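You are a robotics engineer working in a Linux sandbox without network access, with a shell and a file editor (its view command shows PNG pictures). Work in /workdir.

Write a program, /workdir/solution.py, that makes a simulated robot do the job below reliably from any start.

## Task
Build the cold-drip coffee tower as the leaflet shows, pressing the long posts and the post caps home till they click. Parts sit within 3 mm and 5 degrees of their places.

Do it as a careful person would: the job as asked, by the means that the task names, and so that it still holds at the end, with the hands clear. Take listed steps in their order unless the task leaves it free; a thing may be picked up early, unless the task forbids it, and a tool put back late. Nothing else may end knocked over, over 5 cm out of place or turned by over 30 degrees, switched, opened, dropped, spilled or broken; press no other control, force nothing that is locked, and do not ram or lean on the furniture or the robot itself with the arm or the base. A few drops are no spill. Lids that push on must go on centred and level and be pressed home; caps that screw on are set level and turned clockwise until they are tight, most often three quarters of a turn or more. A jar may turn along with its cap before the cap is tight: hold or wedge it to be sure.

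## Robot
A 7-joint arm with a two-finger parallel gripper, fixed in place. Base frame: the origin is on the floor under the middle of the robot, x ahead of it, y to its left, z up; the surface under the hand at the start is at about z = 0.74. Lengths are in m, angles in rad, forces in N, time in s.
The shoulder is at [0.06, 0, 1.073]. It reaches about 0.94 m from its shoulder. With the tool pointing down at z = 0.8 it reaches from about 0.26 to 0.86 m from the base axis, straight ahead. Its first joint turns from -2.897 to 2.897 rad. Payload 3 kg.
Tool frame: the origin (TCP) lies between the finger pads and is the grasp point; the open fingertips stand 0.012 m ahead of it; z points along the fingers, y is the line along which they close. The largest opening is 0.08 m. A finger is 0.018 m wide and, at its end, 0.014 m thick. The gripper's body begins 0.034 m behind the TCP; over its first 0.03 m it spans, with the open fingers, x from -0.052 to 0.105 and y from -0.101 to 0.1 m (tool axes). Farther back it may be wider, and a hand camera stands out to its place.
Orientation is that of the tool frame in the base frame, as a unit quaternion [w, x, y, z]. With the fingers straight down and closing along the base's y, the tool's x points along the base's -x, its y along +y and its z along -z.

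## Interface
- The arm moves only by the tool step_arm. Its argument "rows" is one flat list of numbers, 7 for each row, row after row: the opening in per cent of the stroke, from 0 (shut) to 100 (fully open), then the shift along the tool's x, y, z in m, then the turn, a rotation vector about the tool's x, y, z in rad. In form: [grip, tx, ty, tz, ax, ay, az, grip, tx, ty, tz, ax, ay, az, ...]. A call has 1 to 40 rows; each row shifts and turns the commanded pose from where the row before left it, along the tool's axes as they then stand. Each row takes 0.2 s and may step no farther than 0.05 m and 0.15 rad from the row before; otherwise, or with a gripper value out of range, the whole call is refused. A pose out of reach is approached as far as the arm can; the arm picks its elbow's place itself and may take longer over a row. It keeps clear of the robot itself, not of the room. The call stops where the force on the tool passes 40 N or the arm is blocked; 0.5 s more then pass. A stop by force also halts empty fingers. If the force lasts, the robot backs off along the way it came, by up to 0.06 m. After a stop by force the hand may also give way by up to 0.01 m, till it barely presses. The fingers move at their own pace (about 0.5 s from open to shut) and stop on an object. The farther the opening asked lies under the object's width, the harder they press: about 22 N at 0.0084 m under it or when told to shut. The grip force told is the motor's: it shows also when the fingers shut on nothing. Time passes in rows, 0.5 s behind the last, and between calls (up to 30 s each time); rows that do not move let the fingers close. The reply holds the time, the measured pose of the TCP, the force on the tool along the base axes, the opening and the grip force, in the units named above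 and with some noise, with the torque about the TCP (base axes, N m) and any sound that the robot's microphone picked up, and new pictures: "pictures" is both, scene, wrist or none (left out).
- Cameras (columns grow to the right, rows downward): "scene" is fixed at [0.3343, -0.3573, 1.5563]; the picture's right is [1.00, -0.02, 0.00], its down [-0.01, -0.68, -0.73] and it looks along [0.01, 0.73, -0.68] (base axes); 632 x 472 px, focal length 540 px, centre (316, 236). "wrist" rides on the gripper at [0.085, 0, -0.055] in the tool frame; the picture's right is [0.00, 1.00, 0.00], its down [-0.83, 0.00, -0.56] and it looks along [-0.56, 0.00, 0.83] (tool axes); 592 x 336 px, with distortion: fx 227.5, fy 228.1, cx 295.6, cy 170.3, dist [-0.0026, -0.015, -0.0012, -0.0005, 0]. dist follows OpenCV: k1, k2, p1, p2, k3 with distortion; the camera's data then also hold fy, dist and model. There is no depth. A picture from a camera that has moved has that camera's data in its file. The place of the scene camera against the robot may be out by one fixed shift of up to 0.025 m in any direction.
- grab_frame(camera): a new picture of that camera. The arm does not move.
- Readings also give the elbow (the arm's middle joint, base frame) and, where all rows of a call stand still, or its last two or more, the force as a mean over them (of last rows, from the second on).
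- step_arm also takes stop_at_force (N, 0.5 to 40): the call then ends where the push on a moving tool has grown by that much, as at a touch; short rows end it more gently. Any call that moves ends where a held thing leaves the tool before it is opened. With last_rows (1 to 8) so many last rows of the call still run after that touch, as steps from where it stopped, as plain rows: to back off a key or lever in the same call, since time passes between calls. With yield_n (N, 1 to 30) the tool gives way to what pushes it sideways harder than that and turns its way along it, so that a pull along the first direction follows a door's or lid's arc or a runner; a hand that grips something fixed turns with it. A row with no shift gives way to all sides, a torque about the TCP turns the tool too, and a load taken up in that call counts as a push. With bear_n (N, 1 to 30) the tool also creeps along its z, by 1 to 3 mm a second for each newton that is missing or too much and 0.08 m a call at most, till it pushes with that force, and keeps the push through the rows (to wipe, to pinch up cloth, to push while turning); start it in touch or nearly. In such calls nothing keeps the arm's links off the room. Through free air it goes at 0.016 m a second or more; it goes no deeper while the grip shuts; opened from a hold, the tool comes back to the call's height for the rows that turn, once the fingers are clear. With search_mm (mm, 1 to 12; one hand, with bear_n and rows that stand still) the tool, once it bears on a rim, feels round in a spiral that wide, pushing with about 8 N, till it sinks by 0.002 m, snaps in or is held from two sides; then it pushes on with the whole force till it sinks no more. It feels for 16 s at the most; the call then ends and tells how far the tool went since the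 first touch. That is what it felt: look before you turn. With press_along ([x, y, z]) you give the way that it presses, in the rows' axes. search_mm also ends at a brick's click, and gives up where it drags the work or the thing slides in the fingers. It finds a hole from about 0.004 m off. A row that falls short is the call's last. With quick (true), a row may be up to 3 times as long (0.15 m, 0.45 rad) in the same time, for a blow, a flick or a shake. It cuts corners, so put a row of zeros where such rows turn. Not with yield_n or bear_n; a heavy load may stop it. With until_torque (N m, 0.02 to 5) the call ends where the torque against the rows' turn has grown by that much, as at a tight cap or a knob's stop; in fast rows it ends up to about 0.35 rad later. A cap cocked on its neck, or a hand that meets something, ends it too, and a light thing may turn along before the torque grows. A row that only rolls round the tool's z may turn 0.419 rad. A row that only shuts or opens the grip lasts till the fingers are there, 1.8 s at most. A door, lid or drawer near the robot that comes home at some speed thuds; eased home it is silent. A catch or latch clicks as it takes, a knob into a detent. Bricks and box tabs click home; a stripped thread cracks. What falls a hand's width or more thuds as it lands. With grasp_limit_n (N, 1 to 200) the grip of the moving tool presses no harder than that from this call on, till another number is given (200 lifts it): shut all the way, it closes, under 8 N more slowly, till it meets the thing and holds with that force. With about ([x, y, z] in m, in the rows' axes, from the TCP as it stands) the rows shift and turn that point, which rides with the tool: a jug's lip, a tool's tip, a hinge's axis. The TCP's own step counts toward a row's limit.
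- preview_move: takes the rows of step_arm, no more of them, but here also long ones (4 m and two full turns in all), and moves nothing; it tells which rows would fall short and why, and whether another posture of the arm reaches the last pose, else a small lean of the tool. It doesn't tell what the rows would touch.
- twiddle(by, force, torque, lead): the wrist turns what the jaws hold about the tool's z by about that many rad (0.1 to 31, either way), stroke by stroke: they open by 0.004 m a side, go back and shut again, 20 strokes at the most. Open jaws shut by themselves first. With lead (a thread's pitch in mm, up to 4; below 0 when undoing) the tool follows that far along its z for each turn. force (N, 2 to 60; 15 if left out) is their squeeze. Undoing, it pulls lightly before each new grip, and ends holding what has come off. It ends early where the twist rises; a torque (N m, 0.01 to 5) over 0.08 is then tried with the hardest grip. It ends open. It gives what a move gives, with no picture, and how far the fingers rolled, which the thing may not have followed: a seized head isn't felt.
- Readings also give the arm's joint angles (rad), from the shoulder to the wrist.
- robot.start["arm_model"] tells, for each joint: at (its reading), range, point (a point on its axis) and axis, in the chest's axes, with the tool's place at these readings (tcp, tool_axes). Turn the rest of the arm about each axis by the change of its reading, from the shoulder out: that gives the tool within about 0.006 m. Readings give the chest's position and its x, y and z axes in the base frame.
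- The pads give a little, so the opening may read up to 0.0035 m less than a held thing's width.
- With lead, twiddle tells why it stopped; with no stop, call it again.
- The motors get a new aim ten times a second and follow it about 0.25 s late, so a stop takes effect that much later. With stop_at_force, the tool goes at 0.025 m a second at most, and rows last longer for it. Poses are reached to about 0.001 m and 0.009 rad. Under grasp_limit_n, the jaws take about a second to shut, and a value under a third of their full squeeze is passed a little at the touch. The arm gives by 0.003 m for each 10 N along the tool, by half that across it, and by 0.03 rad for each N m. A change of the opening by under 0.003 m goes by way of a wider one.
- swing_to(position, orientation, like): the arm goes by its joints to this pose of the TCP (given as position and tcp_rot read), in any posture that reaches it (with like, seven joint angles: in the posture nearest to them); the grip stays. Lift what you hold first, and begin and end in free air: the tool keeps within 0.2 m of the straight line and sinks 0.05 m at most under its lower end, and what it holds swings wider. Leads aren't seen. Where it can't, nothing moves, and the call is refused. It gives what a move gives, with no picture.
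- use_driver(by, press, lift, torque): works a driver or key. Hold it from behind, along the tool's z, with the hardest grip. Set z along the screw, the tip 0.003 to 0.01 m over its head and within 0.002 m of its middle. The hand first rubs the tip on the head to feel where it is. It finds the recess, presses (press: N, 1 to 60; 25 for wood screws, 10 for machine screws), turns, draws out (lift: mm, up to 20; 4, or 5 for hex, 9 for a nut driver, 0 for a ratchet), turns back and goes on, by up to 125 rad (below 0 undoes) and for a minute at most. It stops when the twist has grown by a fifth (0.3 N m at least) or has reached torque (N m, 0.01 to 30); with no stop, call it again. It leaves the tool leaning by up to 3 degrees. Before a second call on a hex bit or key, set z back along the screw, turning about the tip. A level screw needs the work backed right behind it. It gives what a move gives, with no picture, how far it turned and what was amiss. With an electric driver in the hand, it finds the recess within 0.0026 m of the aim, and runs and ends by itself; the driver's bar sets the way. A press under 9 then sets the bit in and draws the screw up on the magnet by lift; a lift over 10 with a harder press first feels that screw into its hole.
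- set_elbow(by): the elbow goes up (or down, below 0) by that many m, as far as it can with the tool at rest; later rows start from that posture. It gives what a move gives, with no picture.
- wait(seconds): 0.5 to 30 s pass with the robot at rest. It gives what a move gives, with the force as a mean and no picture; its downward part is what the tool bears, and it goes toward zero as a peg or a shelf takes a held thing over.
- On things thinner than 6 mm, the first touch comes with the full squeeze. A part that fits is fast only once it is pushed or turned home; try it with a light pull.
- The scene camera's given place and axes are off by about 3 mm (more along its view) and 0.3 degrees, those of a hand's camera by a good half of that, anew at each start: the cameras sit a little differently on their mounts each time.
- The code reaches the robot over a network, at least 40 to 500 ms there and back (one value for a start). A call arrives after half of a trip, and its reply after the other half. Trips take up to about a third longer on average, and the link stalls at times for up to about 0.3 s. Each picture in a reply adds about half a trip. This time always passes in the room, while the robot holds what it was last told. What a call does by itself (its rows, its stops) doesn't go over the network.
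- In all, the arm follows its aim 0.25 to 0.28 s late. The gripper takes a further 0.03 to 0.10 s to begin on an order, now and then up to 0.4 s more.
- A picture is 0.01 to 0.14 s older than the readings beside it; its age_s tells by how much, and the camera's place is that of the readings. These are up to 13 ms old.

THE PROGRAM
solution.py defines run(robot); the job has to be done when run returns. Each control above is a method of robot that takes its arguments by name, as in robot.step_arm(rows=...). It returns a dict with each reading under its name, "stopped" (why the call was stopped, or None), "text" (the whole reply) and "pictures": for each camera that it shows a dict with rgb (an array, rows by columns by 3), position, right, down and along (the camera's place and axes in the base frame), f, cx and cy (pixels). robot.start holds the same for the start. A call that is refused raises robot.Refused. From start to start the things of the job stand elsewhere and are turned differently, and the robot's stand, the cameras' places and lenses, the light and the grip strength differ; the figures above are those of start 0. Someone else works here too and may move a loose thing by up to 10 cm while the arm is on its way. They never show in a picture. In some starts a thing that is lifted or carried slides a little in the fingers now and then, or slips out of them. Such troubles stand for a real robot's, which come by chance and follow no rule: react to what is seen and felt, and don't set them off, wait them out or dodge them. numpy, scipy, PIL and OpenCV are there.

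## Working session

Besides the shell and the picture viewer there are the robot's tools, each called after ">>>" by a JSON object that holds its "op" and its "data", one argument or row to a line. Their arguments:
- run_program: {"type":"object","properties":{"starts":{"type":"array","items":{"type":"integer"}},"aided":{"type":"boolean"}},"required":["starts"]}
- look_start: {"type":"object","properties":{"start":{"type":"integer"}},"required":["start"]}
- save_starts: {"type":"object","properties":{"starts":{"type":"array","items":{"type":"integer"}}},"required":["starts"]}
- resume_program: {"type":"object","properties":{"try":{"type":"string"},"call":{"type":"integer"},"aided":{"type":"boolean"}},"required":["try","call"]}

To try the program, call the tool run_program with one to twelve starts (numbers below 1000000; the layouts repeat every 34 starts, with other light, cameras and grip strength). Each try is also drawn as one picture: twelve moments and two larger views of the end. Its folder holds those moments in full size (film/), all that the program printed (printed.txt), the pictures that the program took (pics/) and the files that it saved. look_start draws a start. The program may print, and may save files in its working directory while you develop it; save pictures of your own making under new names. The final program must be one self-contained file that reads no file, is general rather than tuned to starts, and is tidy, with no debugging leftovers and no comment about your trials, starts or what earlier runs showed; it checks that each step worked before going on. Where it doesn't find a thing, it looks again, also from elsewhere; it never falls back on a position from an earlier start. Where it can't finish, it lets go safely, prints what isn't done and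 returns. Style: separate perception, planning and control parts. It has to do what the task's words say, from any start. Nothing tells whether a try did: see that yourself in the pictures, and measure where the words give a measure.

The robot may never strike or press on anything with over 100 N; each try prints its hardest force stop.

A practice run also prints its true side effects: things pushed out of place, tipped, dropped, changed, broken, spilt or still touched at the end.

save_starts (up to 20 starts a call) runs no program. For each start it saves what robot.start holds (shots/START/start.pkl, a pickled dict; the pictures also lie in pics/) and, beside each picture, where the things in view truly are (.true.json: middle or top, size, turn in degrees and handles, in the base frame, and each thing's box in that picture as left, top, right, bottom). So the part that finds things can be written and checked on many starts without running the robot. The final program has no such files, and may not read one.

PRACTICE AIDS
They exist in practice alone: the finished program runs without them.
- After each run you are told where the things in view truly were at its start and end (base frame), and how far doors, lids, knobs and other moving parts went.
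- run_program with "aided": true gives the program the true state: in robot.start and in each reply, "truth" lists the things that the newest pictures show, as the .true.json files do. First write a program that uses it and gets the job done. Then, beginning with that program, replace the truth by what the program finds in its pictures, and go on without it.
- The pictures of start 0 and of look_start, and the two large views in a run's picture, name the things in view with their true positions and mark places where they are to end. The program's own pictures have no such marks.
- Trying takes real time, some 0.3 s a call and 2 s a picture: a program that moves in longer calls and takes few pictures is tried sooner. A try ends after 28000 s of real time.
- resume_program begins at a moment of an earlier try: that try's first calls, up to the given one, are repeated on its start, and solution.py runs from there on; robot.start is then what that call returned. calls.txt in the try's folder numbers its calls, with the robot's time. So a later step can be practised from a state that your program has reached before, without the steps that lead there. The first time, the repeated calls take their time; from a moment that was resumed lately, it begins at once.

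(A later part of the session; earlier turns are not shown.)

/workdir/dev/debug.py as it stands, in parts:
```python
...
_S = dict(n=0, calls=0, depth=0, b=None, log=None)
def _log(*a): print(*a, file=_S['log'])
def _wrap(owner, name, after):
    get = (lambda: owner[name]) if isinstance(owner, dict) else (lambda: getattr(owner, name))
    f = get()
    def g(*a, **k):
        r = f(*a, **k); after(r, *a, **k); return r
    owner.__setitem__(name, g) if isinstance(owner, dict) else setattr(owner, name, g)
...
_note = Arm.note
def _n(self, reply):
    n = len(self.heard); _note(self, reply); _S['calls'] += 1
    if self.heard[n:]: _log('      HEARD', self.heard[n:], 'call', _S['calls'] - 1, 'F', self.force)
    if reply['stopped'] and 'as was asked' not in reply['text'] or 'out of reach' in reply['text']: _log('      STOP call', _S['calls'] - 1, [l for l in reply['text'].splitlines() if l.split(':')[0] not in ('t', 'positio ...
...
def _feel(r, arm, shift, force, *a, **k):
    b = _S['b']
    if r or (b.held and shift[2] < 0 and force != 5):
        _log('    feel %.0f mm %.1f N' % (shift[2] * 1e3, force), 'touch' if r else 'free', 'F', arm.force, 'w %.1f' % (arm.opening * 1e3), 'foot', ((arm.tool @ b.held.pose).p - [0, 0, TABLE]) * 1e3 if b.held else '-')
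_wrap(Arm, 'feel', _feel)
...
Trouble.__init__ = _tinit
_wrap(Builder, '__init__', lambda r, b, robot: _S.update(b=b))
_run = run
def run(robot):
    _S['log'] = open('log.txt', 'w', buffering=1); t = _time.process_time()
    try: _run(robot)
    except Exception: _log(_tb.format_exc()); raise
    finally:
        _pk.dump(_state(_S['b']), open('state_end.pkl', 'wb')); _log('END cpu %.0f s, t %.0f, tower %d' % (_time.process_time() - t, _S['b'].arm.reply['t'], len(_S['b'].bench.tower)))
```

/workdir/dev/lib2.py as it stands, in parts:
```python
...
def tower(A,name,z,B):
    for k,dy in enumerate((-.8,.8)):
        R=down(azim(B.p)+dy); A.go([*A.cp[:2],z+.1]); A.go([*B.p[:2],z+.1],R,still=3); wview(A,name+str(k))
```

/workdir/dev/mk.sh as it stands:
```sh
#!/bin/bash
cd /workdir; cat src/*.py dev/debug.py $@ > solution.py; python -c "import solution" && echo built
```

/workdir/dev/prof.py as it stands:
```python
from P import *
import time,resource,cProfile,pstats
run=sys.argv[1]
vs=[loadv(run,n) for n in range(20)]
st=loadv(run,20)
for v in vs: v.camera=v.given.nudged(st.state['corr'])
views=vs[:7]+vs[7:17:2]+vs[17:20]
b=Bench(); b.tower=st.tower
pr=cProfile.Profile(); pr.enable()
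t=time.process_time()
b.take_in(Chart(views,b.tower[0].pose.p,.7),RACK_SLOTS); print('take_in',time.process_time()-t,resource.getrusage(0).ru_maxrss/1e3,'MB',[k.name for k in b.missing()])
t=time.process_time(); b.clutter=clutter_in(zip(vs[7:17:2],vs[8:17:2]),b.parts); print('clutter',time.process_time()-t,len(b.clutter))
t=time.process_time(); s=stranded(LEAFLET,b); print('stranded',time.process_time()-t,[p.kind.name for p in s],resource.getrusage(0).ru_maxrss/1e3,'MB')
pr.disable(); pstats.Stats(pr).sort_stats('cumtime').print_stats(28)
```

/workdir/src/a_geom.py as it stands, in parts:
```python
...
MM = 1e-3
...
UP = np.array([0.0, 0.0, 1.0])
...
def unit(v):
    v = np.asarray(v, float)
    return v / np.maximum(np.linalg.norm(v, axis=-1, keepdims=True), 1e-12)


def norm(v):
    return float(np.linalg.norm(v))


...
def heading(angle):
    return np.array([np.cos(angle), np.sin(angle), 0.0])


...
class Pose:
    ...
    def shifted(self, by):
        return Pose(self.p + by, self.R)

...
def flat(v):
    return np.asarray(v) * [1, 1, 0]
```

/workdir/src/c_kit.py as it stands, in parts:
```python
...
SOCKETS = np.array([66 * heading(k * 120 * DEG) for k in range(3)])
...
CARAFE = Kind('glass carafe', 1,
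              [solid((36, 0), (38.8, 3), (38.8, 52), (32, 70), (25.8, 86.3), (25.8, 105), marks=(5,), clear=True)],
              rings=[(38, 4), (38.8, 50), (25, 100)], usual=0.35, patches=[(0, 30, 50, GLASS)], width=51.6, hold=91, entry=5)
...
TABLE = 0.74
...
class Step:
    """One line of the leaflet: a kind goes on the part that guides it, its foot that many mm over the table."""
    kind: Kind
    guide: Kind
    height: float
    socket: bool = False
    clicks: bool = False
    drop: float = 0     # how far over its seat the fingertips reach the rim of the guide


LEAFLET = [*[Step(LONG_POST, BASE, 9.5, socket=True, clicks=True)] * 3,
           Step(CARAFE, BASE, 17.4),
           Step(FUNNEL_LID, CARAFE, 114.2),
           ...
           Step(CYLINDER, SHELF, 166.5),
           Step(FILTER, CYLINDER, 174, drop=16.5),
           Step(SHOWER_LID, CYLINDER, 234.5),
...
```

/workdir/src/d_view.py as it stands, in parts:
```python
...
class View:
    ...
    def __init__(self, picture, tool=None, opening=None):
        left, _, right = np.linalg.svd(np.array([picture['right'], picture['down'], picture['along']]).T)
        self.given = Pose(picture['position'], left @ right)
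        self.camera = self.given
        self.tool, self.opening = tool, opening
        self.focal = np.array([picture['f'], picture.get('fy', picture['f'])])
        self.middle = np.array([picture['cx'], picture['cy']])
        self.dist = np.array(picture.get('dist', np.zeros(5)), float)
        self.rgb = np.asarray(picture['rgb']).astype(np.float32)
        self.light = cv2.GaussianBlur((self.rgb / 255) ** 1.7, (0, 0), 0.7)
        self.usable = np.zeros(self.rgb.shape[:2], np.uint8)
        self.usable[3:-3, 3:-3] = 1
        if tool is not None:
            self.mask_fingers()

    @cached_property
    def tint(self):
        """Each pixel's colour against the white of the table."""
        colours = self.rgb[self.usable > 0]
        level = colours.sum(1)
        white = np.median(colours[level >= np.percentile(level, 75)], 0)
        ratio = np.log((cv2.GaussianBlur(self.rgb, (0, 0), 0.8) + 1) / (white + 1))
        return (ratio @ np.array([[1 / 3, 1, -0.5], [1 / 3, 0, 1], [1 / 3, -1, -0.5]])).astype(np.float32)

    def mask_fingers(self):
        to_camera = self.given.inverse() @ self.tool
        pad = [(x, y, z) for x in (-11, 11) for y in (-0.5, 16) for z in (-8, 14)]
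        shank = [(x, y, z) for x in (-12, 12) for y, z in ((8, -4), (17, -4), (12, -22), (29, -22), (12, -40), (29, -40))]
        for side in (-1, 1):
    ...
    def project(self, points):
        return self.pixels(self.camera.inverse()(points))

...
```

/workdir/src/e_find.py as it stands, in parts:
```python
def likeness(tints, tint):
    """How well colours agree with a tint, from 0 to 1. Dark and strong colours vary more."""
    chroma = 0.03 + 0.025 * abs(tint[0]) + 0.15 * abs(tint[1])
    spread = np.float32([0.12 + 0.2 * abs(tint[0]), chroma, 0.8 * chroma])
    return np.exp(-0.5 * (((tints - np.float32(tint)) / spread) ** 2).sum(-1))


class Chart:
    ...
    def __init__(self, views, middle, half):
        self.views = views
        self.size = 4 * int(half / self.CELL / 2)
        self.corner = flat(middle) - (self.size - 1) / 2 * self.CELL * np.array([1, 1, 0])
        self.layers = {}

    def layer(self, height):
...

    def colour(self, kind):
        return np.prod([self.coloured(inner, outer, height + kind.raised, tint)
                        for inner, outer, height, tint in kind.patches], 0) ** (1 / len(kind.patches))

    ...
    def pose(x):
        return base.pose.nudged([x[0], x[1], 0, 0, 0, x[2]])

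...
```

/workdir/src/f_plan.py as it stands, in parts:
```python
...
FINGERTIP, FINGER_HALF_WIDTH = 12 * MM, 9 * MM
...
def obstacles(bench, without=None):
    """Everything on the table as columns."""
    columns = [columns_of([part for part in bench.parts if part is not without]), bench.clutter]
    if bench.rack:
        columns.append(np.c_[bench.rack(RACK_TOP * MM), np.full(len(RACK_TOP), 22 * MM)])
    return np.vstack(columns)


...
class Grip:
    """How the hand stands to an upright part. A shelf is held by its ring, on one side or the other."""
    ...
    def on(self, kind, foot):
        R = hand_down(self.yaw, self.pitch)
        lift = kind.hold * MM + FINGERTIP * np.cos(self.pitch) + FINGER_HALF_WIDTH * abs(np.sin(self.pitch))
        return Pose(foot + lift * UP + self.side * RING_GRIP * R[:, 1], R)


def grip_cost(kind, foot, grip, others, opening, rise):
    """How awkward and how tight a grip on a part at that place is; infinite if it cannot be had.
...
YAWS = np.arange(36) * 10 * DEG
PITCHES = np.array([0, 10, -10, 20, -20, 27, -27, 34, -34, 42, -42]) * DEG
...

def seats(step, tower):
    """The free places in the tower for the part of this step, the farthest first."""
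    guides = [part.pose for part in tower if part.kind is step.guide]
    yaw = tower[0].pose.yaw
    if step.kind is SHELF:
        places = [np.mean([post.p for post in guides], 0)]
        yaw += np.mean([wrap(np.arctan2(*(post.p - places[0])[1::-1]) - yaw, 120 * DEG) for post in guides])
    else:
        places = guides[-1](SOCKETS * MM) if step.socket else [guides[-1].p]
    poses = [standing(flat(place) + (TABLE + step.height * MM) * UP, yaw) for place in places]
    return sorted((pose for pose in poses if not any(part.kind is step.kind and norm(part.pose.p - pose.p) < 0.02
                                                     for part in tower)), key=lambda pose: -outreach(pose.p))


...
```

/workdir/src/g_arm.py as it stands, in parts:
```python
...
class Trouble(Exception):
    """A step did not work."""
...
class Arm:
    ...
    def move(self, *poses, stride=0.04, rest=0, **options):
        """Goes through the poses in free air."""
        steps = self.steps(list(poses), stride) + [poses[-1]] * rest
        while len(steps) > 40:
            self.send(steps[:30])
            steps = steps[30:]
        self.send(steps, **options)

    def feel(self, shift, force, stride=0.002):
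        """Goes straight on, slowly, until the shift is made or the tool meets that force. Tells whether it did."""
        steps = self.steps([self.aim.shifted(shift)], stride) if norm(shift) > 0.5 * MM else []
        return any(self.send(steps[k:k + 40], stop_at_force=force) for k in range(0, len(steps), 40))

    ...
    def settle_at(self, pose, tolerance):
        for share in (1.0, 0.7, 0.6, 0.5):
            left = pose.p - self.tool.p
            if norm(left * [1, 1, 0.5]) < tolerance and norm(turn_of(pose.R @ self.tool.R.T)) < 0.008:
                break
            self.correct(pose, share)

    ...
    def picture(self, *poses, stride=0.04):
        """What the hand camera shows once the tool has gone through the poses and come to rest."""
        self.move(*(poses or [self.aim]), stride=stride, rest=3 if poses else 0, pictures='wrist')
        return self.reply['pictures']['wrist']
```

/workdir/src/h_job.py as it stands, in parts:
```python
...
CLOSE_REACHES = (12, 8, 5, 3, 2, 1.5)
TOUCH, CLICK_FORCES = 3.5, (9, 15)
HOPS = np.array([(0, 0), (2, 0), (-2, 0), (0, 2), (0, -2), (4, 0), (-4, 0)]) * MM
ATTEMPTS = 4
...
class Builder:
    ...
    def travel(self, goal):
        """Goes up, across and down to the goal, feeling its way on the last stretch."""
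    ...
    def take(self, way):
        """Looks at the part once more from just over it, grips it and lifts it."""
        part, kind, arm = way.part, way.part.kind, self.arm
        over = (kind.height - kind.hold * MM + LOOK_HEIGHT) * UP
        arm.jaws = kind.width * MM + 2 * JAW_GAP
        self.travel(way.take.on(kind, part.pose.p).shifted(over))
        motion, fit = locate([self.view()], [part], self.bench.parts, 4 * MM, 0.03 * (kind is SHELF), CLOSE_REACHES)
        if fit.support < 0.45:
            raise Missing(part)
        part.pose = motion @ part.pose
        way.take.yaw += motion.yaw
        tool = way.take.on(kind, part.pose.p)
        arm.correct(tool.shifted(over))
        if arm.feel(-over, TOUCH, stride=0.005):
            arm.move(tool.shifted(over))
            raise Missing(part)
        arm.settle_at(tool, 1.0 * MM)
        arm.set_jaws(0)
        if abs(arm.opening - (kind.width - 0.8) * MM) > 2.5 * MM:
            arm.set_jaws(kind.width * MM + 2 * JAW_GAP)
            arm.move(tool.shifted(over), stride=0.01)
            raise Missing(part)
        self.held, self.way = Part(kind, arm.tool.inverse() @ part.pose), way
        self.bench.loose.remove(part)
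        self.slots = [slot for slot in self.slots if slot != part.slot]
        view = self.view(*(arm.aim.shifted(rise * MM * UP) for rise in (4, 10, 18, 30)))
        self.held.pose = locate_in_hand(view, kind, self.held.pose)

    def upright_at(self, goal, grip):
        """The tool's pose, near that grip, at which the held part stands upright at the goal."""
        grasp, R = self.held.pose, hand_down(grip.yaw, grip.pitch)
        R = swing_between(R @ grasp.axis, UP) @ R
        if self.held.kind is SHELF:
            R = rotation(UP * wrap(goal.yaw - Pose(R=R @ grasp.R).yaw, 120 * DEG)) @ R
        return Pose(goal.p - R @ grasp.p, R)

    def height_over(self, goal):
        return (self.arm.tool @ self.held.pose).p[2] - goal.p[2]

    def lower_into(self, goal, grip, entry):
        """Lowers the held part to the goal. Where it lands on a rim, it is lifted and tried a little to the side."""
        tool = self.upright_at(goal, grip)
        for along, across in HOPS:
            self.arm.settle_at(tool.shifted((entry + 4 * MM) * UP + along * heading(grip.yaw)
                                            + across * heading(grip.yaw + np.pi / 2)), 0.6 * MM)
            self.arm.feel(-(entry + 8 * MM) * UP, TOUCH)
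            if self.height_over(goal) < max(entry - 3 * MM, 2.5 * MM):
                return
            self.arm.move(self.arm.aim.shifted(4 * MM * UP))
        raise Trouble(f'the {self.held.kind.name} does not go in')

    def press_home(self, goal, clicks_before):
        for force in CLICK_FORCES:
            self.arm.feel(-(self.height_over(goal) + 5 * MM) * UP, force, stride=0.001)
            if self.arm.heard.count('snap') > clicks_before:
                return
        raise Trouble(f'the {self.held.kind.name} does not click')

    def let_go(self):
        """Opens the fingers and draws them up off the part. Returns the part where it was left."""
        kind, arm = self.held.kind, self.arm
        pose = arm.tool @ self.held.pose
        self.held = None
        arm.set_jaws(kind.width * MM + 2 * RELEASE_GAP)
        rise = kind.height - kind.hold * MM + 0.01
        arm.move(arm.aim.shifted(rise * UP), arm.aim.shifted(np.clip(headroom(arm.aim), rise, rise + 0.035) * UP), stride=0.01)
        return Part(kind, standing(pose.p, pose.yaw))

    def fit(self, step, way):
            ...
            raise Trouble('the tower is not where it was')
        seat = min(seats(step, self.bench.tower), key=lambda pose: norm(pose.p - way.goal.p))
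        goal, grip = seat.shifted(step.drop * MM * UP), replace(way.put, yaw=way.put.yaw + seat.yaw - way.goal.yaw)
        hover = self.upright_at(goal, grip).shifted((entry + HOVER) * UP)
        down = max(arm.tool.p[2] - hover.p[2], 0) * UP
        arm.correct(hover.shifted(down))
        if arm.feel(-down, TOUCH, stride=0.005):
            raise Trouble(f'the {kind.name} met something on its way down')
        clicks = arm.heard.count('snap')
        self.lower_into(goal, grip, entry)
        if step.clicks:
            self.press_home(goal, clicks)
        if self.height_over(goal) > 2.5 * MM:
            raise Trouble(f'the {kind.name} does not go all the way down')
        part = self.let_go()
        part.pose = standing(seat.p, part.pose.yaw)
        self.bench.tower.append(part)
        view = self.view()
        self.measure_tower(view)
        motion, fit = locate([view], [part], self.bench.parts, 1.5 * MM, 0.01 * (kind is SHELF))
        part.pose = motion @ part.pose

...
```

View /workdir/view/a.png

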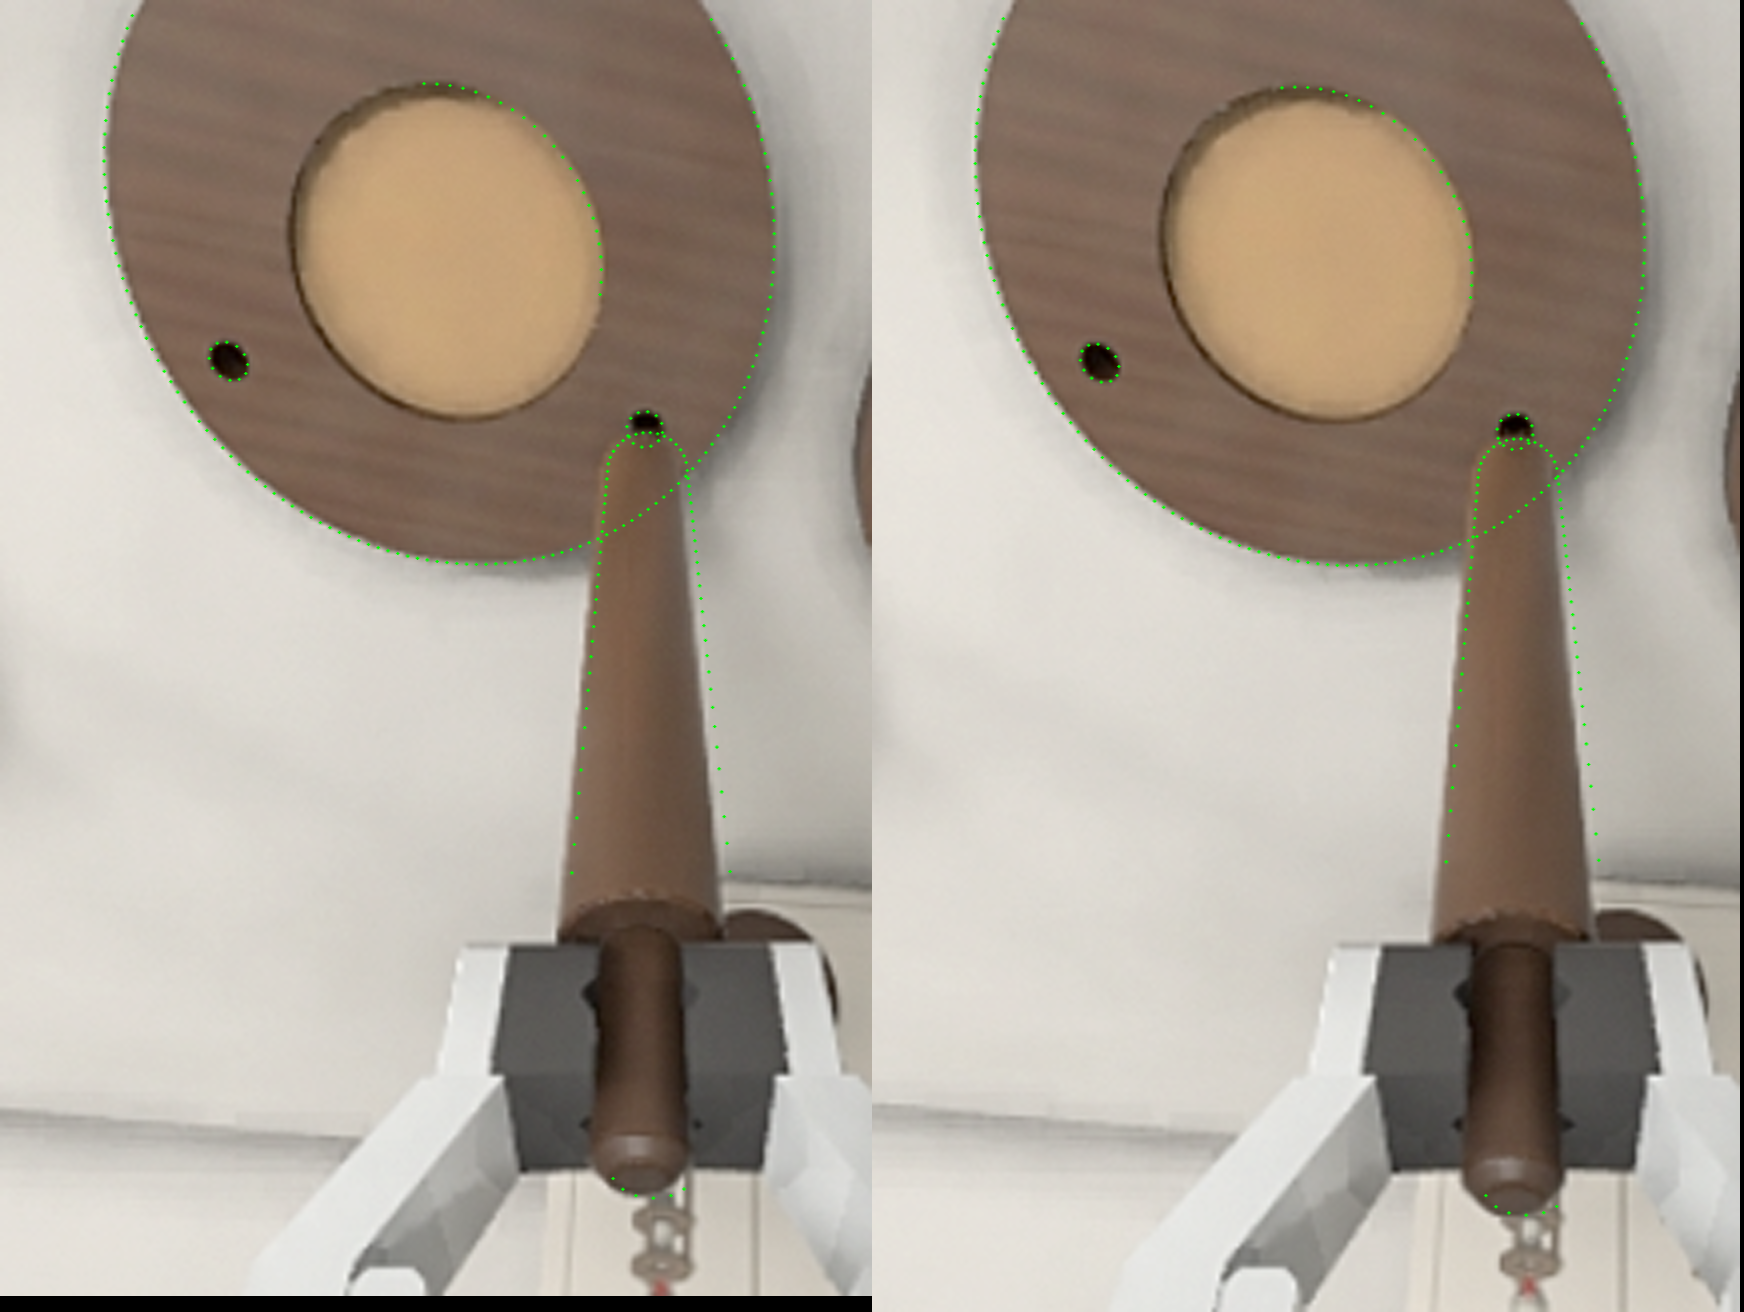

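```bash
cd /workdir; python - <<'EOF'
import re
def sub(f,a,b):
    s=open(f).read(); assert s.count(a)==1,(f,a,s.count(a)); open(f,'w').write(s.replace(a,b))
f='src/e_find.py'
s=open(f).read()
i=s.index("        self.layers = {}\n"); j=s.index("    def colour(self, kind):")
s=s[:i]+'''
    def laid(self, height, images):
        """The weighted sum of one image for each view, laid onto the plane at that height, and the sum of the weights.

        images(view, lay) gives that image; lay carries one of the view's own onto the plane.
        """
        steps = (np.arange(self.size // 4) * 4 + 1.5) * self.CELL
        x, y = np.meshgrid(steps, steps)
        points = self.corner + np.dstack([x, y, 0 * x + TABLE + height * MM])
        total, cover = 0, 0
        for view in self.views:
            pixels = view.project(points).clip(-1e4, 1e4).astype(np.float32)
            steep = (unit(view.camera.p - points)[..., 2].clip(0) ** 3).astype(np.float32)
            pixels, steep = (cv2.resize(coarse, (self.size, self.size)) for coarse in (pixels, steep))
            weight = steep * cv2.erode(cv2.remap(view.usable, pixels, None, cv2.INTER_NEAREST), None)
            total = total + weight * images(view, lambda image: cv2.remap(image, pixels, None, cv2.INTER_LINEAR))
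            cover = cover + weight
        return total, cover

    def offsets(self, radius):
        steps = np.arange(-int(radius * MM / self.CELL) - 3, int(radius * MM / self.CELL) + 4) * self.CELL / MM
        return (steps[None] + 1j * steps[:, None]).astype(np.complex64)

    def roundness(self, radius, height):
        """How well the edges on a plane lie along a circle round each cell."""
        def directions(view, lay):
            light = lay(view.tint[..., 0])
            u, v = cv2.Sobel(light, cv2.CV_32F, 1, 0), cv2.Sobel(light, cv2.CV_32F, 0, 1)
            return np.array([u * u - v * v, 2 * u * v]) / (u * u + v * v + 0.03)

        edges, cover = self.laid(height, directions)
        offsets = self.offsets(radius)
        ring = np.exp(-0.5 * ((np.abs(offsets) - radius) / 1.5) ** 2)
        ring /= ring.sum()
        turned = ring * np.exp(2j * np.angle(offsets))
        agreement = cv2.filter2D(edges[0], -1, turned.real.copy()) + cv2.filter2D(edges[1], -1, turned.imag.copy())
        return agreement.clip(0) / (cv2.filter2D(cover, -1, ring) + 0.1)

    def coloured(self, inner, outer, height, tint):
        """How well a ring-shaped area round each cell has that tint."""
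        alike, cover = self.laid(height, lambda view, lay: lay(likeness(view.tint, tint)))
        distance = np.abs(self.offsets(outer))
        area = ((distance >= inner) & (distance <= outer)).astype(np.float32)
        area /= area.sum()
        return cv2.filter2D(alike, -1, area).clip(0) / (cv2.filter2D(cover, -1, area) + 0.05)

'''+s[j:]
open(f,'w').write(s)
sub(f,"    return np.exp(-0.5 * (((tints - np.float32(tint)) / spread) ** 2).sum(-1))","    return np.exp(((tints - np.float32(tint)) / spread) ** 2 @ np.float32([-0.5] * 3))")
f='src/d_view.py'
sub(f,"""        self.rgb = np.asarray(picture['rgb']).astype(np.float32)
        self.light = cv2.GaussianBlur((self.rgb / 255) ** 1.7, (0, 0), 0.7)
""","""        self.rgb = np.asarray(picture['rgb'])
""")
sub(f,"""    @cached_property
    def tint(self):""","""    @cached_property
    def light(self):
        return cv2.GaussianBlur((np.float32(self.rgb) / 255) ** 1.7, (0, 0), 0.7)

    @cached_property
    def tint(self):""")
sub(f,"colours = self.rgb[self.usable > 0]","colours = np.float32(self.rgb[self.usable > 0])")
sub(f,"cv2.GaussianBlur(self.rgb, (0, 0), 0.8)","cv2.GaussianBlur(np.float32(self.rgb), (0, 0), 0.8)")
EOF
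cd dev; python prof.py 024_start6 | cut -c1-150 | grep -v "^$" | head -30; python -c "
from P import *
import resource; print(resource.getrusage(0).ru_maxrss/1e3)"
```

```text
take_in 19.302208116 217.892 MB []
clutter 0.2602774029999999 132
stranded 17.064334171 [] 222.384 MB
         8833062 function calls (8833041 primitive calls) in 35.009 seconds
   Ordered by: cumulative time
   List reduced from 370 to 28 due to restriction <28>
   ncalls  tottime  percall  cumtime  percall filename:lineno(function)
        1    0.000    0.000   17.708   17.708 all:739(take_in)
        1    0.000    0.000   17.070   17.070 all:1007(stranded)
       19    0.000    0.000   17.066    0.898 all:999(plan_step)
       19    0.000    0.000   17.062    0.898 {built-in method builtins.next}
       38    0.000    0.000   17.062    0.449 all:1004(<genexpr>)
       19    0.000    0.000   17.062    0.898 all:990(best_transfer)
       19    0.008    0.000   17.024    0.896 all:951(transfers)
      375    0.043    0.000   15.061    0.040 all:963(<genexpr>)
     9000    0.336    0.000   14.982    0.002 all:914(grip_cost)
        1    0.001    0.001   13.557   13.557 all:625(identify)
        9    0.022    0.002   11.456    1.273 all:554(guesses)
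       16    0.020    0.001    8.084    0.505 all:524(roundness)
       32    1.078    0.034    7.566    0.236 all:502(laid)
       80    5.197    0.065    5.197    0.065 {filter2D}
       12    0.013    0.001    4.752    0.396 all:547(colour)
       16    0.010    0.001    4.724    0.295 all:539(coloured)
    27459    4.206    0.000    4.481    0.000 all:857(gaps)
        1    0.001    0.001    4.150    4.150 all:646(identify_rack)
       41    0.002    0.000    4.041    0.099 all:605(locate)
    20511    1.485    0.000    4.018    0.000 all:863(clearances)
       41    0.037    0.001    3.926    0.096 all:451(fit_edges)
     6948    0.721    0.000    3.160    0.000 all:868(rise_needed)
      777    0.087    0.000    2.763    0.004 all:396(outline)
82.772
```

```bash
cd /workdir; python - <<'EOF'
def sub(f,a,b):
    s=open(f).read(); assert s.count(a)==1,(f,a,s.count(a)); open(f,'w').write(s.replace(a,b))
f='src/c_kit.py'
sub(f,"    drop: float = 0     # how far over its seat the fingertips reach the rim of the guide","    drop: float = 0     # how far over its seat it is let go, to settle by its own weight")
sub(f,"socket=True, clicks=True)] * 3,\n           Step(CARAFE","socket=True, clicks=True, drop=3)] * 3,\n           Step(CARAFE")
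sub(f,"drop=16.5","drop=18")
f='src/f_plan.py'
sub(f,"def seats(step, tower):",'''def pressing_pose(part, bench):
    """A pose in which the shut fingertips rest on top of a part, or None."""
    top = replace(part.kind, hold=part.kind.height / MM)
    grips = [Grip(yaw, pitch) for pitch in PITCHES[:7] for yaw in YAWS[::2]]
    columns = obstacles(bench, part)
    costs = [grip_cost(top, part.pose.p, grip, columns, 0.0, 0.01) for grip in grips]
    tool = grips[np.argmin(costs)].on(top, part.pose.p)
    return tool.shifted(-FINGERTIP * flat(tool.axis)) if np.isfinite(min(costs)) else None


def pillar_tops(tower):
    """The topmost part over each of the base's sockets."""
    return [[part for part in tower if norm(flat(part.pose.p - socket)) < 0.02][-1]
            for socket in tower[0].pose(SOCKETS * MM) if any(norm(flat(part.pose.p - socket)) < 0.02 for part in tower)]


def seats(step, tower):''')
f='src/h_job.py'
s=open(f).read()
i=s.index("    def lower_into("); j=s.index("    def let_go(")
s=s[:i]+'''    def lower_into(self, goal, grip, entry, beyond=4 * MM):
        """Lowers the held part to the goal. Where it catches on a rim, it is lifted and tried a little to the side."""
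        arm, tool = self.arm, self.upright_at(goal, grip)
        for along, across in HOPS:
            arm.settle_at(tool.shifted((entry + 4 * MM) * UP + along * heading(grip.yaw)
                                       + across * heading(grip.yaw + np.pi / 2)), 0.6 * MM)
            for force, stride in ((TOUCH, 2 * MM), (NUDGE, 1 * MM)):
                arm.feel(-(self.height_over(goal) + beyond) * UP, force, stride)
                if self.height_over(goal) < 2.2 * MM:
                    return
            arm.move(arm.aim.shifted((entry + 4 * MM - self.height_over(goal)) * UP), stride=0.005)
        raise Trouble(f'the {self.held.kind.name} does not go in')

    def press(self, part, until_click):
        """Presses down on a part of the tower with the shut fingers; harder and harder if a click is due."""
        arm, tool = self.arm, pressing_pose(part, self.bench)
        if tool is None:
            raise Trouble(f'the hand cannot get at the {part.kind.name}')
        arm.jaws = 0
        self.travel(tool.shifted(8 * MM * UP))
        arm.settle_at(tool.shifted(5 * MM * UP), 1.0 * MM)
        for force in CLICK_FORCES:
            arm.feel((tool.p[2] - arm.tool.p[2] - 14 * MM) * UP, force, stride=0.001)
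            if not until_click or 'snap' in arm.heard:
                break
        arm.move(tool.shifted(20 * MM * UP), stride=0.01)
        if until_click and 'snap' not in arm.heard:
            raise Trouble(f'the {part.kind.name} does not click')

    def secure(self):
        """Presses all three pillars home again if a joint was heard to come loose."""
        for _ in range(ATTEMPTS):
            if 'pop' not in self.arm.heard:
                return
            self.arm.heard.clear()
            for part in pillar_tops(self.bench.tower):
                self.press(part, until_click=False)

'''+s[j:]
open(f,'w').write(s)
sub(f,"TOUCH, CLICK_FORCES = 3.5, (9, 15)\nHOPS = np.array([(0, 0), (2, 0), (-2, 0), (0, 2), (0, -2), (4, 0), (-4, 0)]) * MM",
"TOUCH, NUDGE, CLICK_FORCES = 3.5, 8, (14, 22, 30)\nHOPS = np.array([(0, 0), (2, 0), (-2, 0), (0, 2), (0, -2), (4, 0), (-4, 0)]) * MM")
sub(f,"""        clicks = arm.heard.count('snap')
        self.lower_into(goal, grip, entry)
        if step.clicks:
            self.press_home(goal, clicks)
        if self.height_over(goal) > 2.5 * MM:
            raise Trouble(f'the {kind.name} does not go all the way down')
""","""        arm.heard = [sound for sound in arm.heard if sound != 'snap']
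        self.lower_into(goal, grip, entry, 0.0 if step.drop else 4 * MM)
""")
sub(f,"""        part.pose = motion @ part.pose

    def set_down""","""        part.pose = motion @ part.pose
        if step.clicks:
            self.press(part, until_click=True)
        self.secure()

    def set_down""")
f='dev/debug.py'
sub(f,"    n = len(self.heard); _note(self, reply); _S['calls'] += 1\n    if self.heard[n:]: _log('      HEARD', self.heard[n:], 'call', _S['calls'] - 1, 'F', self.force)",
"    n = len(self.heard); _note(self, reply); _S['calls'] += 1\n    if self.heard[n:]: _log('      HEARD', self.heard[n:], 'call', _S['calls'] - 1, 'F', self.force, 'z %.1f' % ((self.tool.p[2] - TABLE) * 1e3))")
sub(f,"'foot', ((arm.tool @ b.held.pose).p - [0, 0, TABLE]) * 1e3 if b.held else '-')","*(('foot', ((arm.tool @ b.held.pose).p - [0, 0, TABLE]) * 1e3) if b.held else ('tip', (arm.tool([0, 0, FINGERTIP]) - [0, 0, TABLE]) * 1e3)))")
sub(f,"if r or (b.held and shift[2] < 0 and force != 5):","if r or (b.held and shift[2] < 0 and force != 5) or force > 5:")
sub(f,"_wrap(Builder, '__init__'","""_press = Builder.press
def _p(b, part, until_click):
    _log('  PRESS', part.kind.name, (part.pose(UP * part.kind.height) - [0, 0, TABLE]) * 1e3); return _press(b, part, until_click)
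Builder.press = _p
_wrap(Builder, '__init__'""")
sub(f,"    except Exception: _log(_tb.format_exc()); raise","    except Exception: _log(_tb.format_exc())")
EOF
dev/mk.sh
```

```text
built
```

>>> {"op": "run_program", "data": {
  "starts": [1,4,6,9,13,16,20,22]
}}

```text
start 1: the program ran to its end; ended at 746 s after 284 calls; force stops 0; side effects: none; picture: runs/025_start1/film.png
truly, at the start (base frame, m): tower base middle [0.37, 0.499, 0.751], turned 149.0 degrees; short post middle [0.526, 0.299, 0.822], turned -6.0 degrees; short post middle [0.581, 0.293, 0.822], turned -6.0 degrees; short post middle [0.637, 0.287, 0.822], turned -6.0 degrees; round shelf middle [0.219, 0.679, 0.746], turned -42.0 degrees; round shelf middle [-0.066, 0.718, 0.746], turned -133.0 degrees; glass carafe middle [0.311, 0.264, 0.792], turned 44.0 degrees; funnel lid middle [0.177, 0.394, 0.75], turned 175.0 degrees; grounds cylinder middle [0.436, 0.229, 0.777], turned -66.0 degrees; filter disc middle [0.164, 0.532, 0.769], turned -115.0 degrees; shower lid middle [0.061, 0.59, 0.749], turned 150.0 degrees; water flask middle [0.561, 0.073, 0.792], turned -162.0 degrees; flask lid middle [0.058, 0.795, 0.75], turned 57.0 degrees; valve needle middle [0.69, 0.282, 0.807], turned -6.0 degrees; long post middle [0.549, 0.353, 0.839], turned -6.0 degrees; post cap middle [0.382, 0.296, 0.751], turned 160.0 degrees
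truly, at the end (base frame, m): tower base middle [0.37, 0.499, 0.751], turned 149.0 degrees; short post middle [0.437, 0.497, 0.989], turned 38.0 degrees; short post middle [0.339, 0.557, 0.988], turned 88.0 degrees; short post middle [0.636, 0.273, 0.823], turned -7.0 degrees; round shelf middle [0.371, 0.499, 0.918], turned 28.0 degrees; round shelf middle [-0.066, 0.718, 0.746], turned -133.0 degrees; glass carafe middle [0.371, 0.499, 0.809], turned 113.0 degrees; grounds cylinder middle [0.371, 0.499, 0.944], turned -38.0 degrees; filter disc middle [0.37, 0.498, 0.943], turned -97.0 degrees; shower lid middle [0.372, 0.498, 0.984], turned 105.0 degrees; water flask middle [0.561, 0.073, 0.792], turned -162.0 degrees; flask lid middle [0.058, 0.795, 0.75], turned 57.0 degrees; valve needle middle [0.69, 0.282, 0.807], turned -6.0 degrees; long post middle [0.436, 0.497, 0.844], turned 19.0 degrees; post cap middle [0.382, 0.296, 0.751], turned 160.0 degrees; long post middle [0.339, 0.557, 0.843], turned 69.0 degrees
Not done: the part slipped out of the fingers

start 4: the program ran to its end; ended at 1067 s after 463 calls; force stops 0; side effects: drip needle is still touched; picture: runs/025_start4/film.png
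truly, at the start (base frame, m): tower base middle [0.425, 0.315, 0.751], turned -131.0 degrees; short post middle [0.589, 0.297, 0.822], turned -46.0 degrees; short post middle [0.627, 0.256, 0.822], turned -46.0 degrees; short post middle [0.666, 0.216, 0.822], turned -46.0 degrees; round shelf middle [0.26, 0.463, 0.746], turned -59.0 degrees; round shelf middle [-0.013, 0.564, 0.746], turned 147.0 degrees; glass carafe middle [0.444, 0.01, 0.792], turned 175.0 degrees; funnel lid middle [0.185, 0.302, 0.75], turned 101.0 degrees; grounds cylinder middle [0.535, 0.194, 0.777], turned -124.0 degrees; filter disc middle [0.258, 0.233, 0.769], turned 108.0 degrees; shower lid middle [0.118, 0.372, 0.749], turned -61.0 degrees; water flask middle [0.706, -0.091, 0.792], turned -7.0 degrees; flask lid middle [0.203, 0.659, 0.75], turned -51.0 degrees; valve needle middle [0.703, 0.178, 0.807], turned -46.0 degrees; long post middle [0.641, 0.323, 0.839], turned -46.0 degrees; post cap middle [0.34, 0.194, 0.751], turned 134.0 degrees
truly, at the end (base frame, m): tower base middle [0.425, 0.315, 0.751], turned -131.0 degrees; short post middle [0.438, 0.379, 0.989], turned -142.0 degrees; short post middle [0.362, 0.293, 0.989], turned 19.0 degrees; round shelf middle [0.425, 0.315, 0.918], turned -131.0 degrees; round shelf middle [0.426, 0.314, 1.035], turned 109.0 degrees; glass carafe middle [0.425, 0.315, 0.809], turned 137.0 degrees; grounds cylinder middle [0.426, 0.315, 0.944], turned -166.0 degrees; filter disc middle [0.425, 0.315, 0.943], turned 97.0 degrees; shower lid middle [0.426, 0.315, 0.984], turned -103.0 degrees; water flask middle [0.426, 0.314, 1.078], turned 40.0 degrees; flask lid middle [0.426, 0.314, 1.132], turned -74.0 degrees; valve needle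 middle [0.418, 0.307, 1.214], turned -21.0 degrees; long post middle [0.438, 0.379, 0.844], turned 18.0 degrees; post cap middle [0.438, 0.379, 1.052], turned 63.0 degrees; long post middle [0.475, 0.271, 0.844], turned 28.0 degrees; post cap middle [0.362, 0.293, 1.052], turned -153.0 degrees
the glass carafe is not where it was
Not done: the valve needle does not go in

start 6: the program ran to its end; ended at 1148 s after 478 calls; force stops 0; side effects: drip needle is still touched; picture: runs/025_start6/film.png
truly, at the start (base frame, m): tower base middle [0.424, 0.388, 0.751], turned 134.0 degrees; short post middle [0.649, 0.327, 0.822], turned -46.0 degrees; short post middle [0.688, 0.286, 0.822], turned -46.0 degrees; short post middle [0.727, 0.246, 0.822], turned -46.0 degrees; round shelf middle [0.294, 0.547, 0.746], turned -43.0 degrees; round shelf middle [0.045, 0.642, 0.746], turned -3.0 degrees; glass carafe middle [0.487, 0.194, 0.792], turned 63.0 degrees; funnel lid middle [0.241, 0.334, 0.75], turned -134.0 degrees; grounds cylinder middle [0.525, 0.01, 0.777], turned -64.0 degrees; filter disc middle [0.198, 0.716, 0.769], turned -133.0 degrees; shower lid middle [0.14, 0.41, 0.749], turned -56.0 degrees; water flask middle [0.691, 0.094, 0.792], turned -150.0 degrees; flask lid middle [0.248, 0.777, 0.75], turned -83.0 degrees; valve needle middle [0.764, 0.208, 0.807], turned -46.0 degrees; long post middle [0.702, 0.353, 0.839], turned -46.0 degrees; post cap middle [0.186, 0.47, 0.751], turned 68.0 degrees
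truly, at the end (base frame, m): tower base middle [0.424, 0.388, 0.751], turned 134.0 degrees; short post middle [0.408, 0.452, 0.989], turned 34.0 degrees; short post middle [0.376, 0.342, 0.989], turned 23.0 degrees; round shelf middle [0.423, 0.389, 0.918], turned 14.0 degrees; round shelf middle [0.424, 0.388, 1.035], turned 13.0 degrees; glass carafe middle [0.423, 0.388, 0.809], turned 16.0 degrees; funnel lid middle [0.424, 0.389, 0.864], turned 40.0 degrees; grounds cylinder middle [0.423, 0.388, 0.944], turned -28.0 degrees; filter disc middle [0.423, 0.387, 0.943], turned -159.0 degrees; shower lid middle [0.423, 0.388, 0.984], turned -92.0 degrees; water flask middle [0.424, 0.387, 1.078], turned -117.0 degrees; flask lid middle [0.424, 0.388, 1.132], turned -89.0 degrees; valve needle middle [0.415, 0.38, 1.214], turned -16.0 degrees; long post middle [0.408, 0.452, 0.844], turned 24.0 degrees; post cap middle [0.376, 0.342, 1.052], turned 72.0 degrees; long post middle [0.487, 0.37, 0.844], turned -26.0 degrees
the grounds cylinder is not where it was
Not done: the valve needle does not go in

start 9: the program ran to its end; ended at 221 s after 77 calls; force stops 0; side effects: none; picture: runs/025_start9/film.png
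truly, at the start (base frame, m): tower base middle [0.434, 0.506, 0.751], turned 137.0 degrees; short post middle [0.466, 0.332, 0.822], turned -42.0 degrees; short post middle [0.507, 0.294, 0.822], turned -42.0 degrees; short post middle [0.549, 0.257, 0.822], turned -42.0 degrees; round shelf middle [0.237, 0.643, 0.746], turned -36.0 degrees; round shelf middle [0.039, 0.645, 0.746], turned -25.0 degrees; glass carafe middle [0.437, 0.169, 0.792], turned 100.0 degrees; funnel lid middle [0.254, 0.38, 0.75], turned -55.0 degrees; grounds cylinder middle [0.623, 0.44, 0.777], turned 79.0 degrees; filter disc middle [0.217, 0.461, 0.769], turned -74.0 degrees; shower lid middle [0.149, 0.407, 0.749], turned -69.0 degrees; water flask middle [0.549, 0.031, 0.792], turned 128.0 degrees; flask lid middle [0.179, 0.819, 0.75], turned 47.0 degrees; valve needle middle [0.588, 0.221, 0.807], turned -42.0 degrees; long post middle [0.517, 0.361, 0.839], turned -42.0 degrees; post cap middle [0.317, 0.354, 0.751], turned 129.0 degrees
truly, at the end (base frame, m): tower base middle [0.434, 0.506, 0.751], turned 137.0 degrees; short post middle [0.466, 0.332, 0.822], turned -42.0 degrees; short post middle [0.507, 0.294, 0.822], turned -42.0 degrees; short post middle [0.549, 0.257, 0.822], turned -42.0 degrees; round shelf middle [0.237, 0.643, 0.746], turned -36.0 degrees; round shelf middle [0.039, 0.645, 0.746], turned -25.0 degrees; glass carafe middle [0.437, 0.169, 0.792], turned 100.0 degrees; funnel lid middle [0.254, 0.38, 0.75], turned -55.0 degrees; grounds cylinder middle [0.623, 0.44, 0.777], turned 79.0 degrees; filter disc middle [0.217, 0.461, 0.769], turned -74.0 degrees; shower lid middle [0.149, 0.407, 0.749], turned -69.0 degrees; water flask middle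 [0.549, 0.031, 0.792], turned 128.0 degrees; flask lid middle [0.179, 0.819, 0.75], turned 47.0 degrees; valve needle middle [0.588, 0.221, 0.807], turned -42.0 degrees; long post middle [0.415, 0.57, 0.844], turned 27.0 degrees; post cap middle [0.317, 0.354, 0.751], turned 129.0 degrees
Not done: the part slipped out of the fingers

start 13: the program ran to its end; ended at 486 s after 188 calls; force stops 0; side effects: drip shelf0 is still touched; picture: runs/025_start13/film.png
truly, at the start (base frame, m): tower base middle [0.461, -0.455, 0.751], turned -63.0 degrees; short post middle [0.31, -0.622, 0.822], turned -134.0 degrees; short post middle [0.271, -0.662, 0.822], turned -134.0 degrees; short post middle [0.232, -0.703, 0.822], turned -134.0 degrees; round shelf middle [0.591, -0.293, 0.746], turned -135.0 degrees; round shelf middle [0.702, -0.052, 0.746], turned -48.0 degrees; glass carafe middle [0.235, -0.504, 0.792], turned 168.0 degrees; funnel lid middle [0.257, -0.358, 0.75], turned -17.0 degrees; grounds cylinder middle [0.154, -0.41, 0.777], turned 140.0 degrees; filter disc middle [0.315, -0.221, 0.769], turned -152.0 degrees; shower lid middle [0.526, -0.163, 0.749], turned 118.0 degrees; water flask middle [0.074, -0.66, 0.792], turned -175.0 degrees; flask lid middle [0.822, -0.139, 0.75], turned -165.0 degrees; valve needle middle [0.195, -0.741, 0.807], turned -134.0 degrees; long post middle [0.338, -0.674, 0.839], turned -134.0 degrees; post cap middle [0.35, -0.325, 0.751], turned 56.0 degrees
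truly, at the end (base frame, m): tower base middle [0.46, -0.453, 0.751], turned -62.0 degrees; short post middle [0.31, -0.622, 0.822], turned -134.0 degrees; short post middle [0.271, -0.662, 0.822], turned -134.0 degrees; short post middle [0.232, -0.703, 0.822], turned -134.0 degrees; round shelf middle [0.456, -0.457, 0.944], turned -61.0 degrees; round shelf middle [0.702, -0.052, 0.746], turned -48.0 degrees; glass carafe middle [0.459, -0.454, 0.809], turned -93.0 degrees; funnel lid middle [0.459, -0.454, 0.864], turned 3.0 degrees; grounds cylinder middle [0.154, -0.41, 0.777], turned 140.0 degrees; filter disc middle [0.315, -0.221, 0.769], turned -152.0 degrees; shower lid middle [0.526, -0.163, 0.749], turned 118.0 degrees; water flask middle [0.074, -0.66, 0.792], turned -175.0 degrees; flask lid middle [0.822, -0.139, 0.75], turned -165.0 degrees; valve needle middle [0.195, -0.741, 0.807], turned -134.0 degrees; long post middle [0.453, -0.519, 0.844], turned -80.0 degrees; post cap middle [0.35, -0.325, 0.751], turned 56.0 degrees
Not done: the round shelf does not go in

start 16: the program ran to its end; ended at 1255 s after 471 calls; force stops 0; side effects: none; picture: runs/025_start16/film.png
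truly, at the start (base frame, m): tower base middle [0.577, 0.509, 0.751], turned 146.0 degrees; short post middle [0.505, 0.262, 0.822], turned -40.0 degrees; short post middle [0.547, 0.225, 0.822], turned -40.0 degrees; short post middle [0.59, 0.189, 0.822], turned -40.0 degrees; round shelf middle [0.297, 0.591, 0.746], turned -46.0 degrees; round shelf middle [-0.004, 0.646, 0.746], turned 121.0 degrees; glass carafe middle [0.466, 0.152, 0.792], turned 76.0 degrees; funnel lid middle [0.245, 0.331, 0.75], turned 138.0 degrees; grounds cylinder middle [0.642, 0.009, 0.777], turned -171.0 degrees; filter disc middle [0.253, 0.437, 0.769], turned 135.0 degrees; shower lid middle [0.14, 0.524, 0.749], turned 25.0 degrees; water flask middle [0.744, 0.111, 0.792], turned -65.0 degrees; flask lid middle [0.228, 0.746, 0.75], turned -129.0 degrees; valve needle middle [0.63, 0.154, 0.807], turned -40.0 degrees; long post middle [0.555, 0.292, 0.839], turned -40.0 degrees; post cap middle [0.333, 0.363, 0.751], turned 21.0 degrees
truly, at the end (base frame, m): tower base middle [0.577, 0.509, 0.751], turned 146.0 degrees; short post middle [0.643, 0.505, 0.989], turned 36.0 degrees; short post middle [0.548, 0.568, 0.989], turned -3.0 degrees; short post middle [0.541, 0.454, 0.989], turned 27.0 degrees; round shelf middle [0.578, 0.51, 0.918], turned 26.0 degrees; round shelf middle [0.577, 0.508, 1.035], turned 26.0 degrees; glass carafe middle [0.577, 0.51, 0.809], turned 42.0 degrees; funnel lid middle [0.578, 0.509, 0.864], turned -165.0 degrees; grounds cylinder middle [0.578, 0.51, 0.944], turned -155.0 degrees; filter disc middle [0.577, 0.509, 0.943], turned 111.0 degrees; shower lid middle [0.579, 0.509, 0.984], turned -19.0 degrees; water flask middle [0.577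, 0.508, 1.078], turned -39.0 degrees; flask lid middle [0.576, 0.507, 1.132], turned -152.0 degrees; valve needle middle [0.575, 0.507, 1.098], turned -13.0 degrees; long post middle [0.643, 0.505, 0.844], turned 6.0 degrees; post cap middle [0.548, 0.568, 1.052], turned 38.0 degrees
the round shelf is not where it was

start 20: the program ran to its end; ended at 465 s after 176 calls; force stops 0; side effects: drip shelf0 is still touched; picture: runs/025_start20/film.png
truly, at the start (base frame, m): tower base middle [0.486, 0.539, 0.751], turned -46.0 degrees; short post middle [0.613, 0.343, 0.822], turned -10.0 degrees; short post middle [0.669, 0.334, 0.822], turned -10.0 degrees; short post middle [0.724, 0.325, 0.822], turned -10.0 degrees; round shelf middle [0.311, 0.644, 0.746], turned -47.0 degrees; round shelf middle [0.005, 0.711, 0.746], turned -39.0 degrees; glass carafe middle [0.538, 0.288, 0.792], turned 128.0 degrees; funnel lid middle [0.12, 0.609, 0.75], turned -34.0 degrees; grounds cylinder middle [0.343, 0.3, 0.777], turned 179.0 degrees; filter disc middle [0.239, 0.533, 0.769], turned -49.0 degrees; shower lid middle [0.108, 0.5, 0.749], turned 113.0 degrees; water flask middle [0.641, 0.082, 0.792], turned -41.0 degrees; flask lid middle [0.214, 0.796, 0.75], turned 72.0 degrees; valve needle middle [0.776, 0.316, 0.807], turned -10.0 degrees; long post middle [0.64, 0.396, 0.839], turned -10.0 degrees; post cap middle [0.366, 0.45, 0.751], turned 155.0 degrees
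truly, at the end (base frame, m): tower base middle [0.486, 0.539, 0.751], turned -46.0 degrees; short post middle [0.613, 0.343, 0.822], turned -10.0 degrees; short post middle [0.669, 0.334, 0.822], turned -10.0 degrees; short post middle [0.724, 0.325, 0.822], turned -10.0 degrees; round shelf middle [0.482, 0.538, 0.944], turned -43.0 degrees; round shelf middle [0.005, 0.711, 0.746], turned -39.0 degrees; glass carafe middle [0.486, 0.539, 0.809], turned 172.0 degrees; funnel lid middle [0.486, 0.539, 0.864], turned 20.0 degrees; grounds cylinder middle [0.343, 0.3, 0.777], turned 179.0 degrees; filter disc middle [0.239, 0.533, 0.769], turned -49.0 degrees; shower lid middle [0.108, 0.5, 0.749], turned 113.0 degrees; water flask middle [0.641, 0.082, 0.792], turned -41.0 degrees; flask lid middle [0.214, 0.796, 0.75], turned 72.0 degrees; valve needle middle [0.776, 0.316, 0.807], turned -10.0 degrees; long post middle [0.534, 0.585, 0.844], turned 23.0 degrees; post cap middle [0.366, 0.45, 0.751], turned 155.0 degrees
Not done: the round shelf does not go in

start 22: the program ran to its end; ended at 1191 s after 495 calls; force stops 0; side effects: drip needle is still touched; picture: runs/025_start22/film.png
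truly, at the start (base frame, m): tower base middle [0.337, 0.46, 0.751], turned -140.0 degrees; short post middle [0.496, 0.372, 0.822], turned -23.0 degrees; short post middle [0.547, 0.351, 0.822], turned -23.0 degrees; short post middle [0.599, 0.329, 0.822], turned -23.0 degrees; round shelf middle [0.223, 0.668, 0.746], turned -55.0 degrees; round shelf middle [-0.018, 0.761, 0.746], turned -135.0 degrees; glass carafe middle [0.465, 0.275, 0.792], turned 38.0 degrees; funnel lid middle [0.189, 0.355, 0.75], turned -36.0 degrees; grounds cylinder middle [0.39, 0.173, 0.777], turned 66.0 degrees; filter disc middle [0.156, 0.456, 0.769], turned -137.0 degrees; shower lid middle [0.097, 0.588, 0.749], turned -50.0 degrees; water flask middle [0.512, 0.136, 0.792], turned -45.0 degrees; flask lid middle [0.108, 0.847, 0.75], turned 98.0 degrees; valve needle middle [0.648, 0.308, 0.807], turned -23.0 degrees; long post middle [0.534, 0.417, 0.839], turned -23.0 degrees; post cap middle [0.012, 0.533, 0.751], turned -75.0 degrees
truly, at the end (base frame, m): tower base middle [0.337, 0.46, 0.751], turned -140.0 degrees; short post middle [0.359, 0.523, 0.989], turned -100.0 degrees; short post middle [0.379, 0.41, 0.989], turned 30.0 degrees; short post middle [0.271, 0.449, 0.989], turned 10.0 degrees; round shelf middle [0.337, 0.461, 0.918], turned -20.0 degrees; round shelf middle [0.336, 0.461, 1.035], turned 100.0 degrees; glass carafe middle [0.336, 0.459, 0.809], turned 57.0 degrees; grounds cylinder middle [0.337, 0.46, 0.944], turned 86.0 degrees; filter disc middle [0.338, 0.457, 0.943], turned -107.0 degrees; shower lid middle [0.338, 0.459, 0.984], turned -70.0 degrees; water flask middle [0.336, 0.461, 1.078], turned -5.0 degrees; flask lid middle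 [0.336, 0.462, 1.132], turned 89.0 degrees; valve needle middle [0.332, 0.452, 1.213], turned 8.0 degrees; long post middle [0.36, 0.522, 0.844], turned 30.0 degrees; post cap middle [0.379, 0.41, 1.052], turned -175.0 degrees; long post middle [0.379, 0.41, 0.844], turned 30.0 degrees
the post cap is not where it was
Not done: the valve needle does not go in
```

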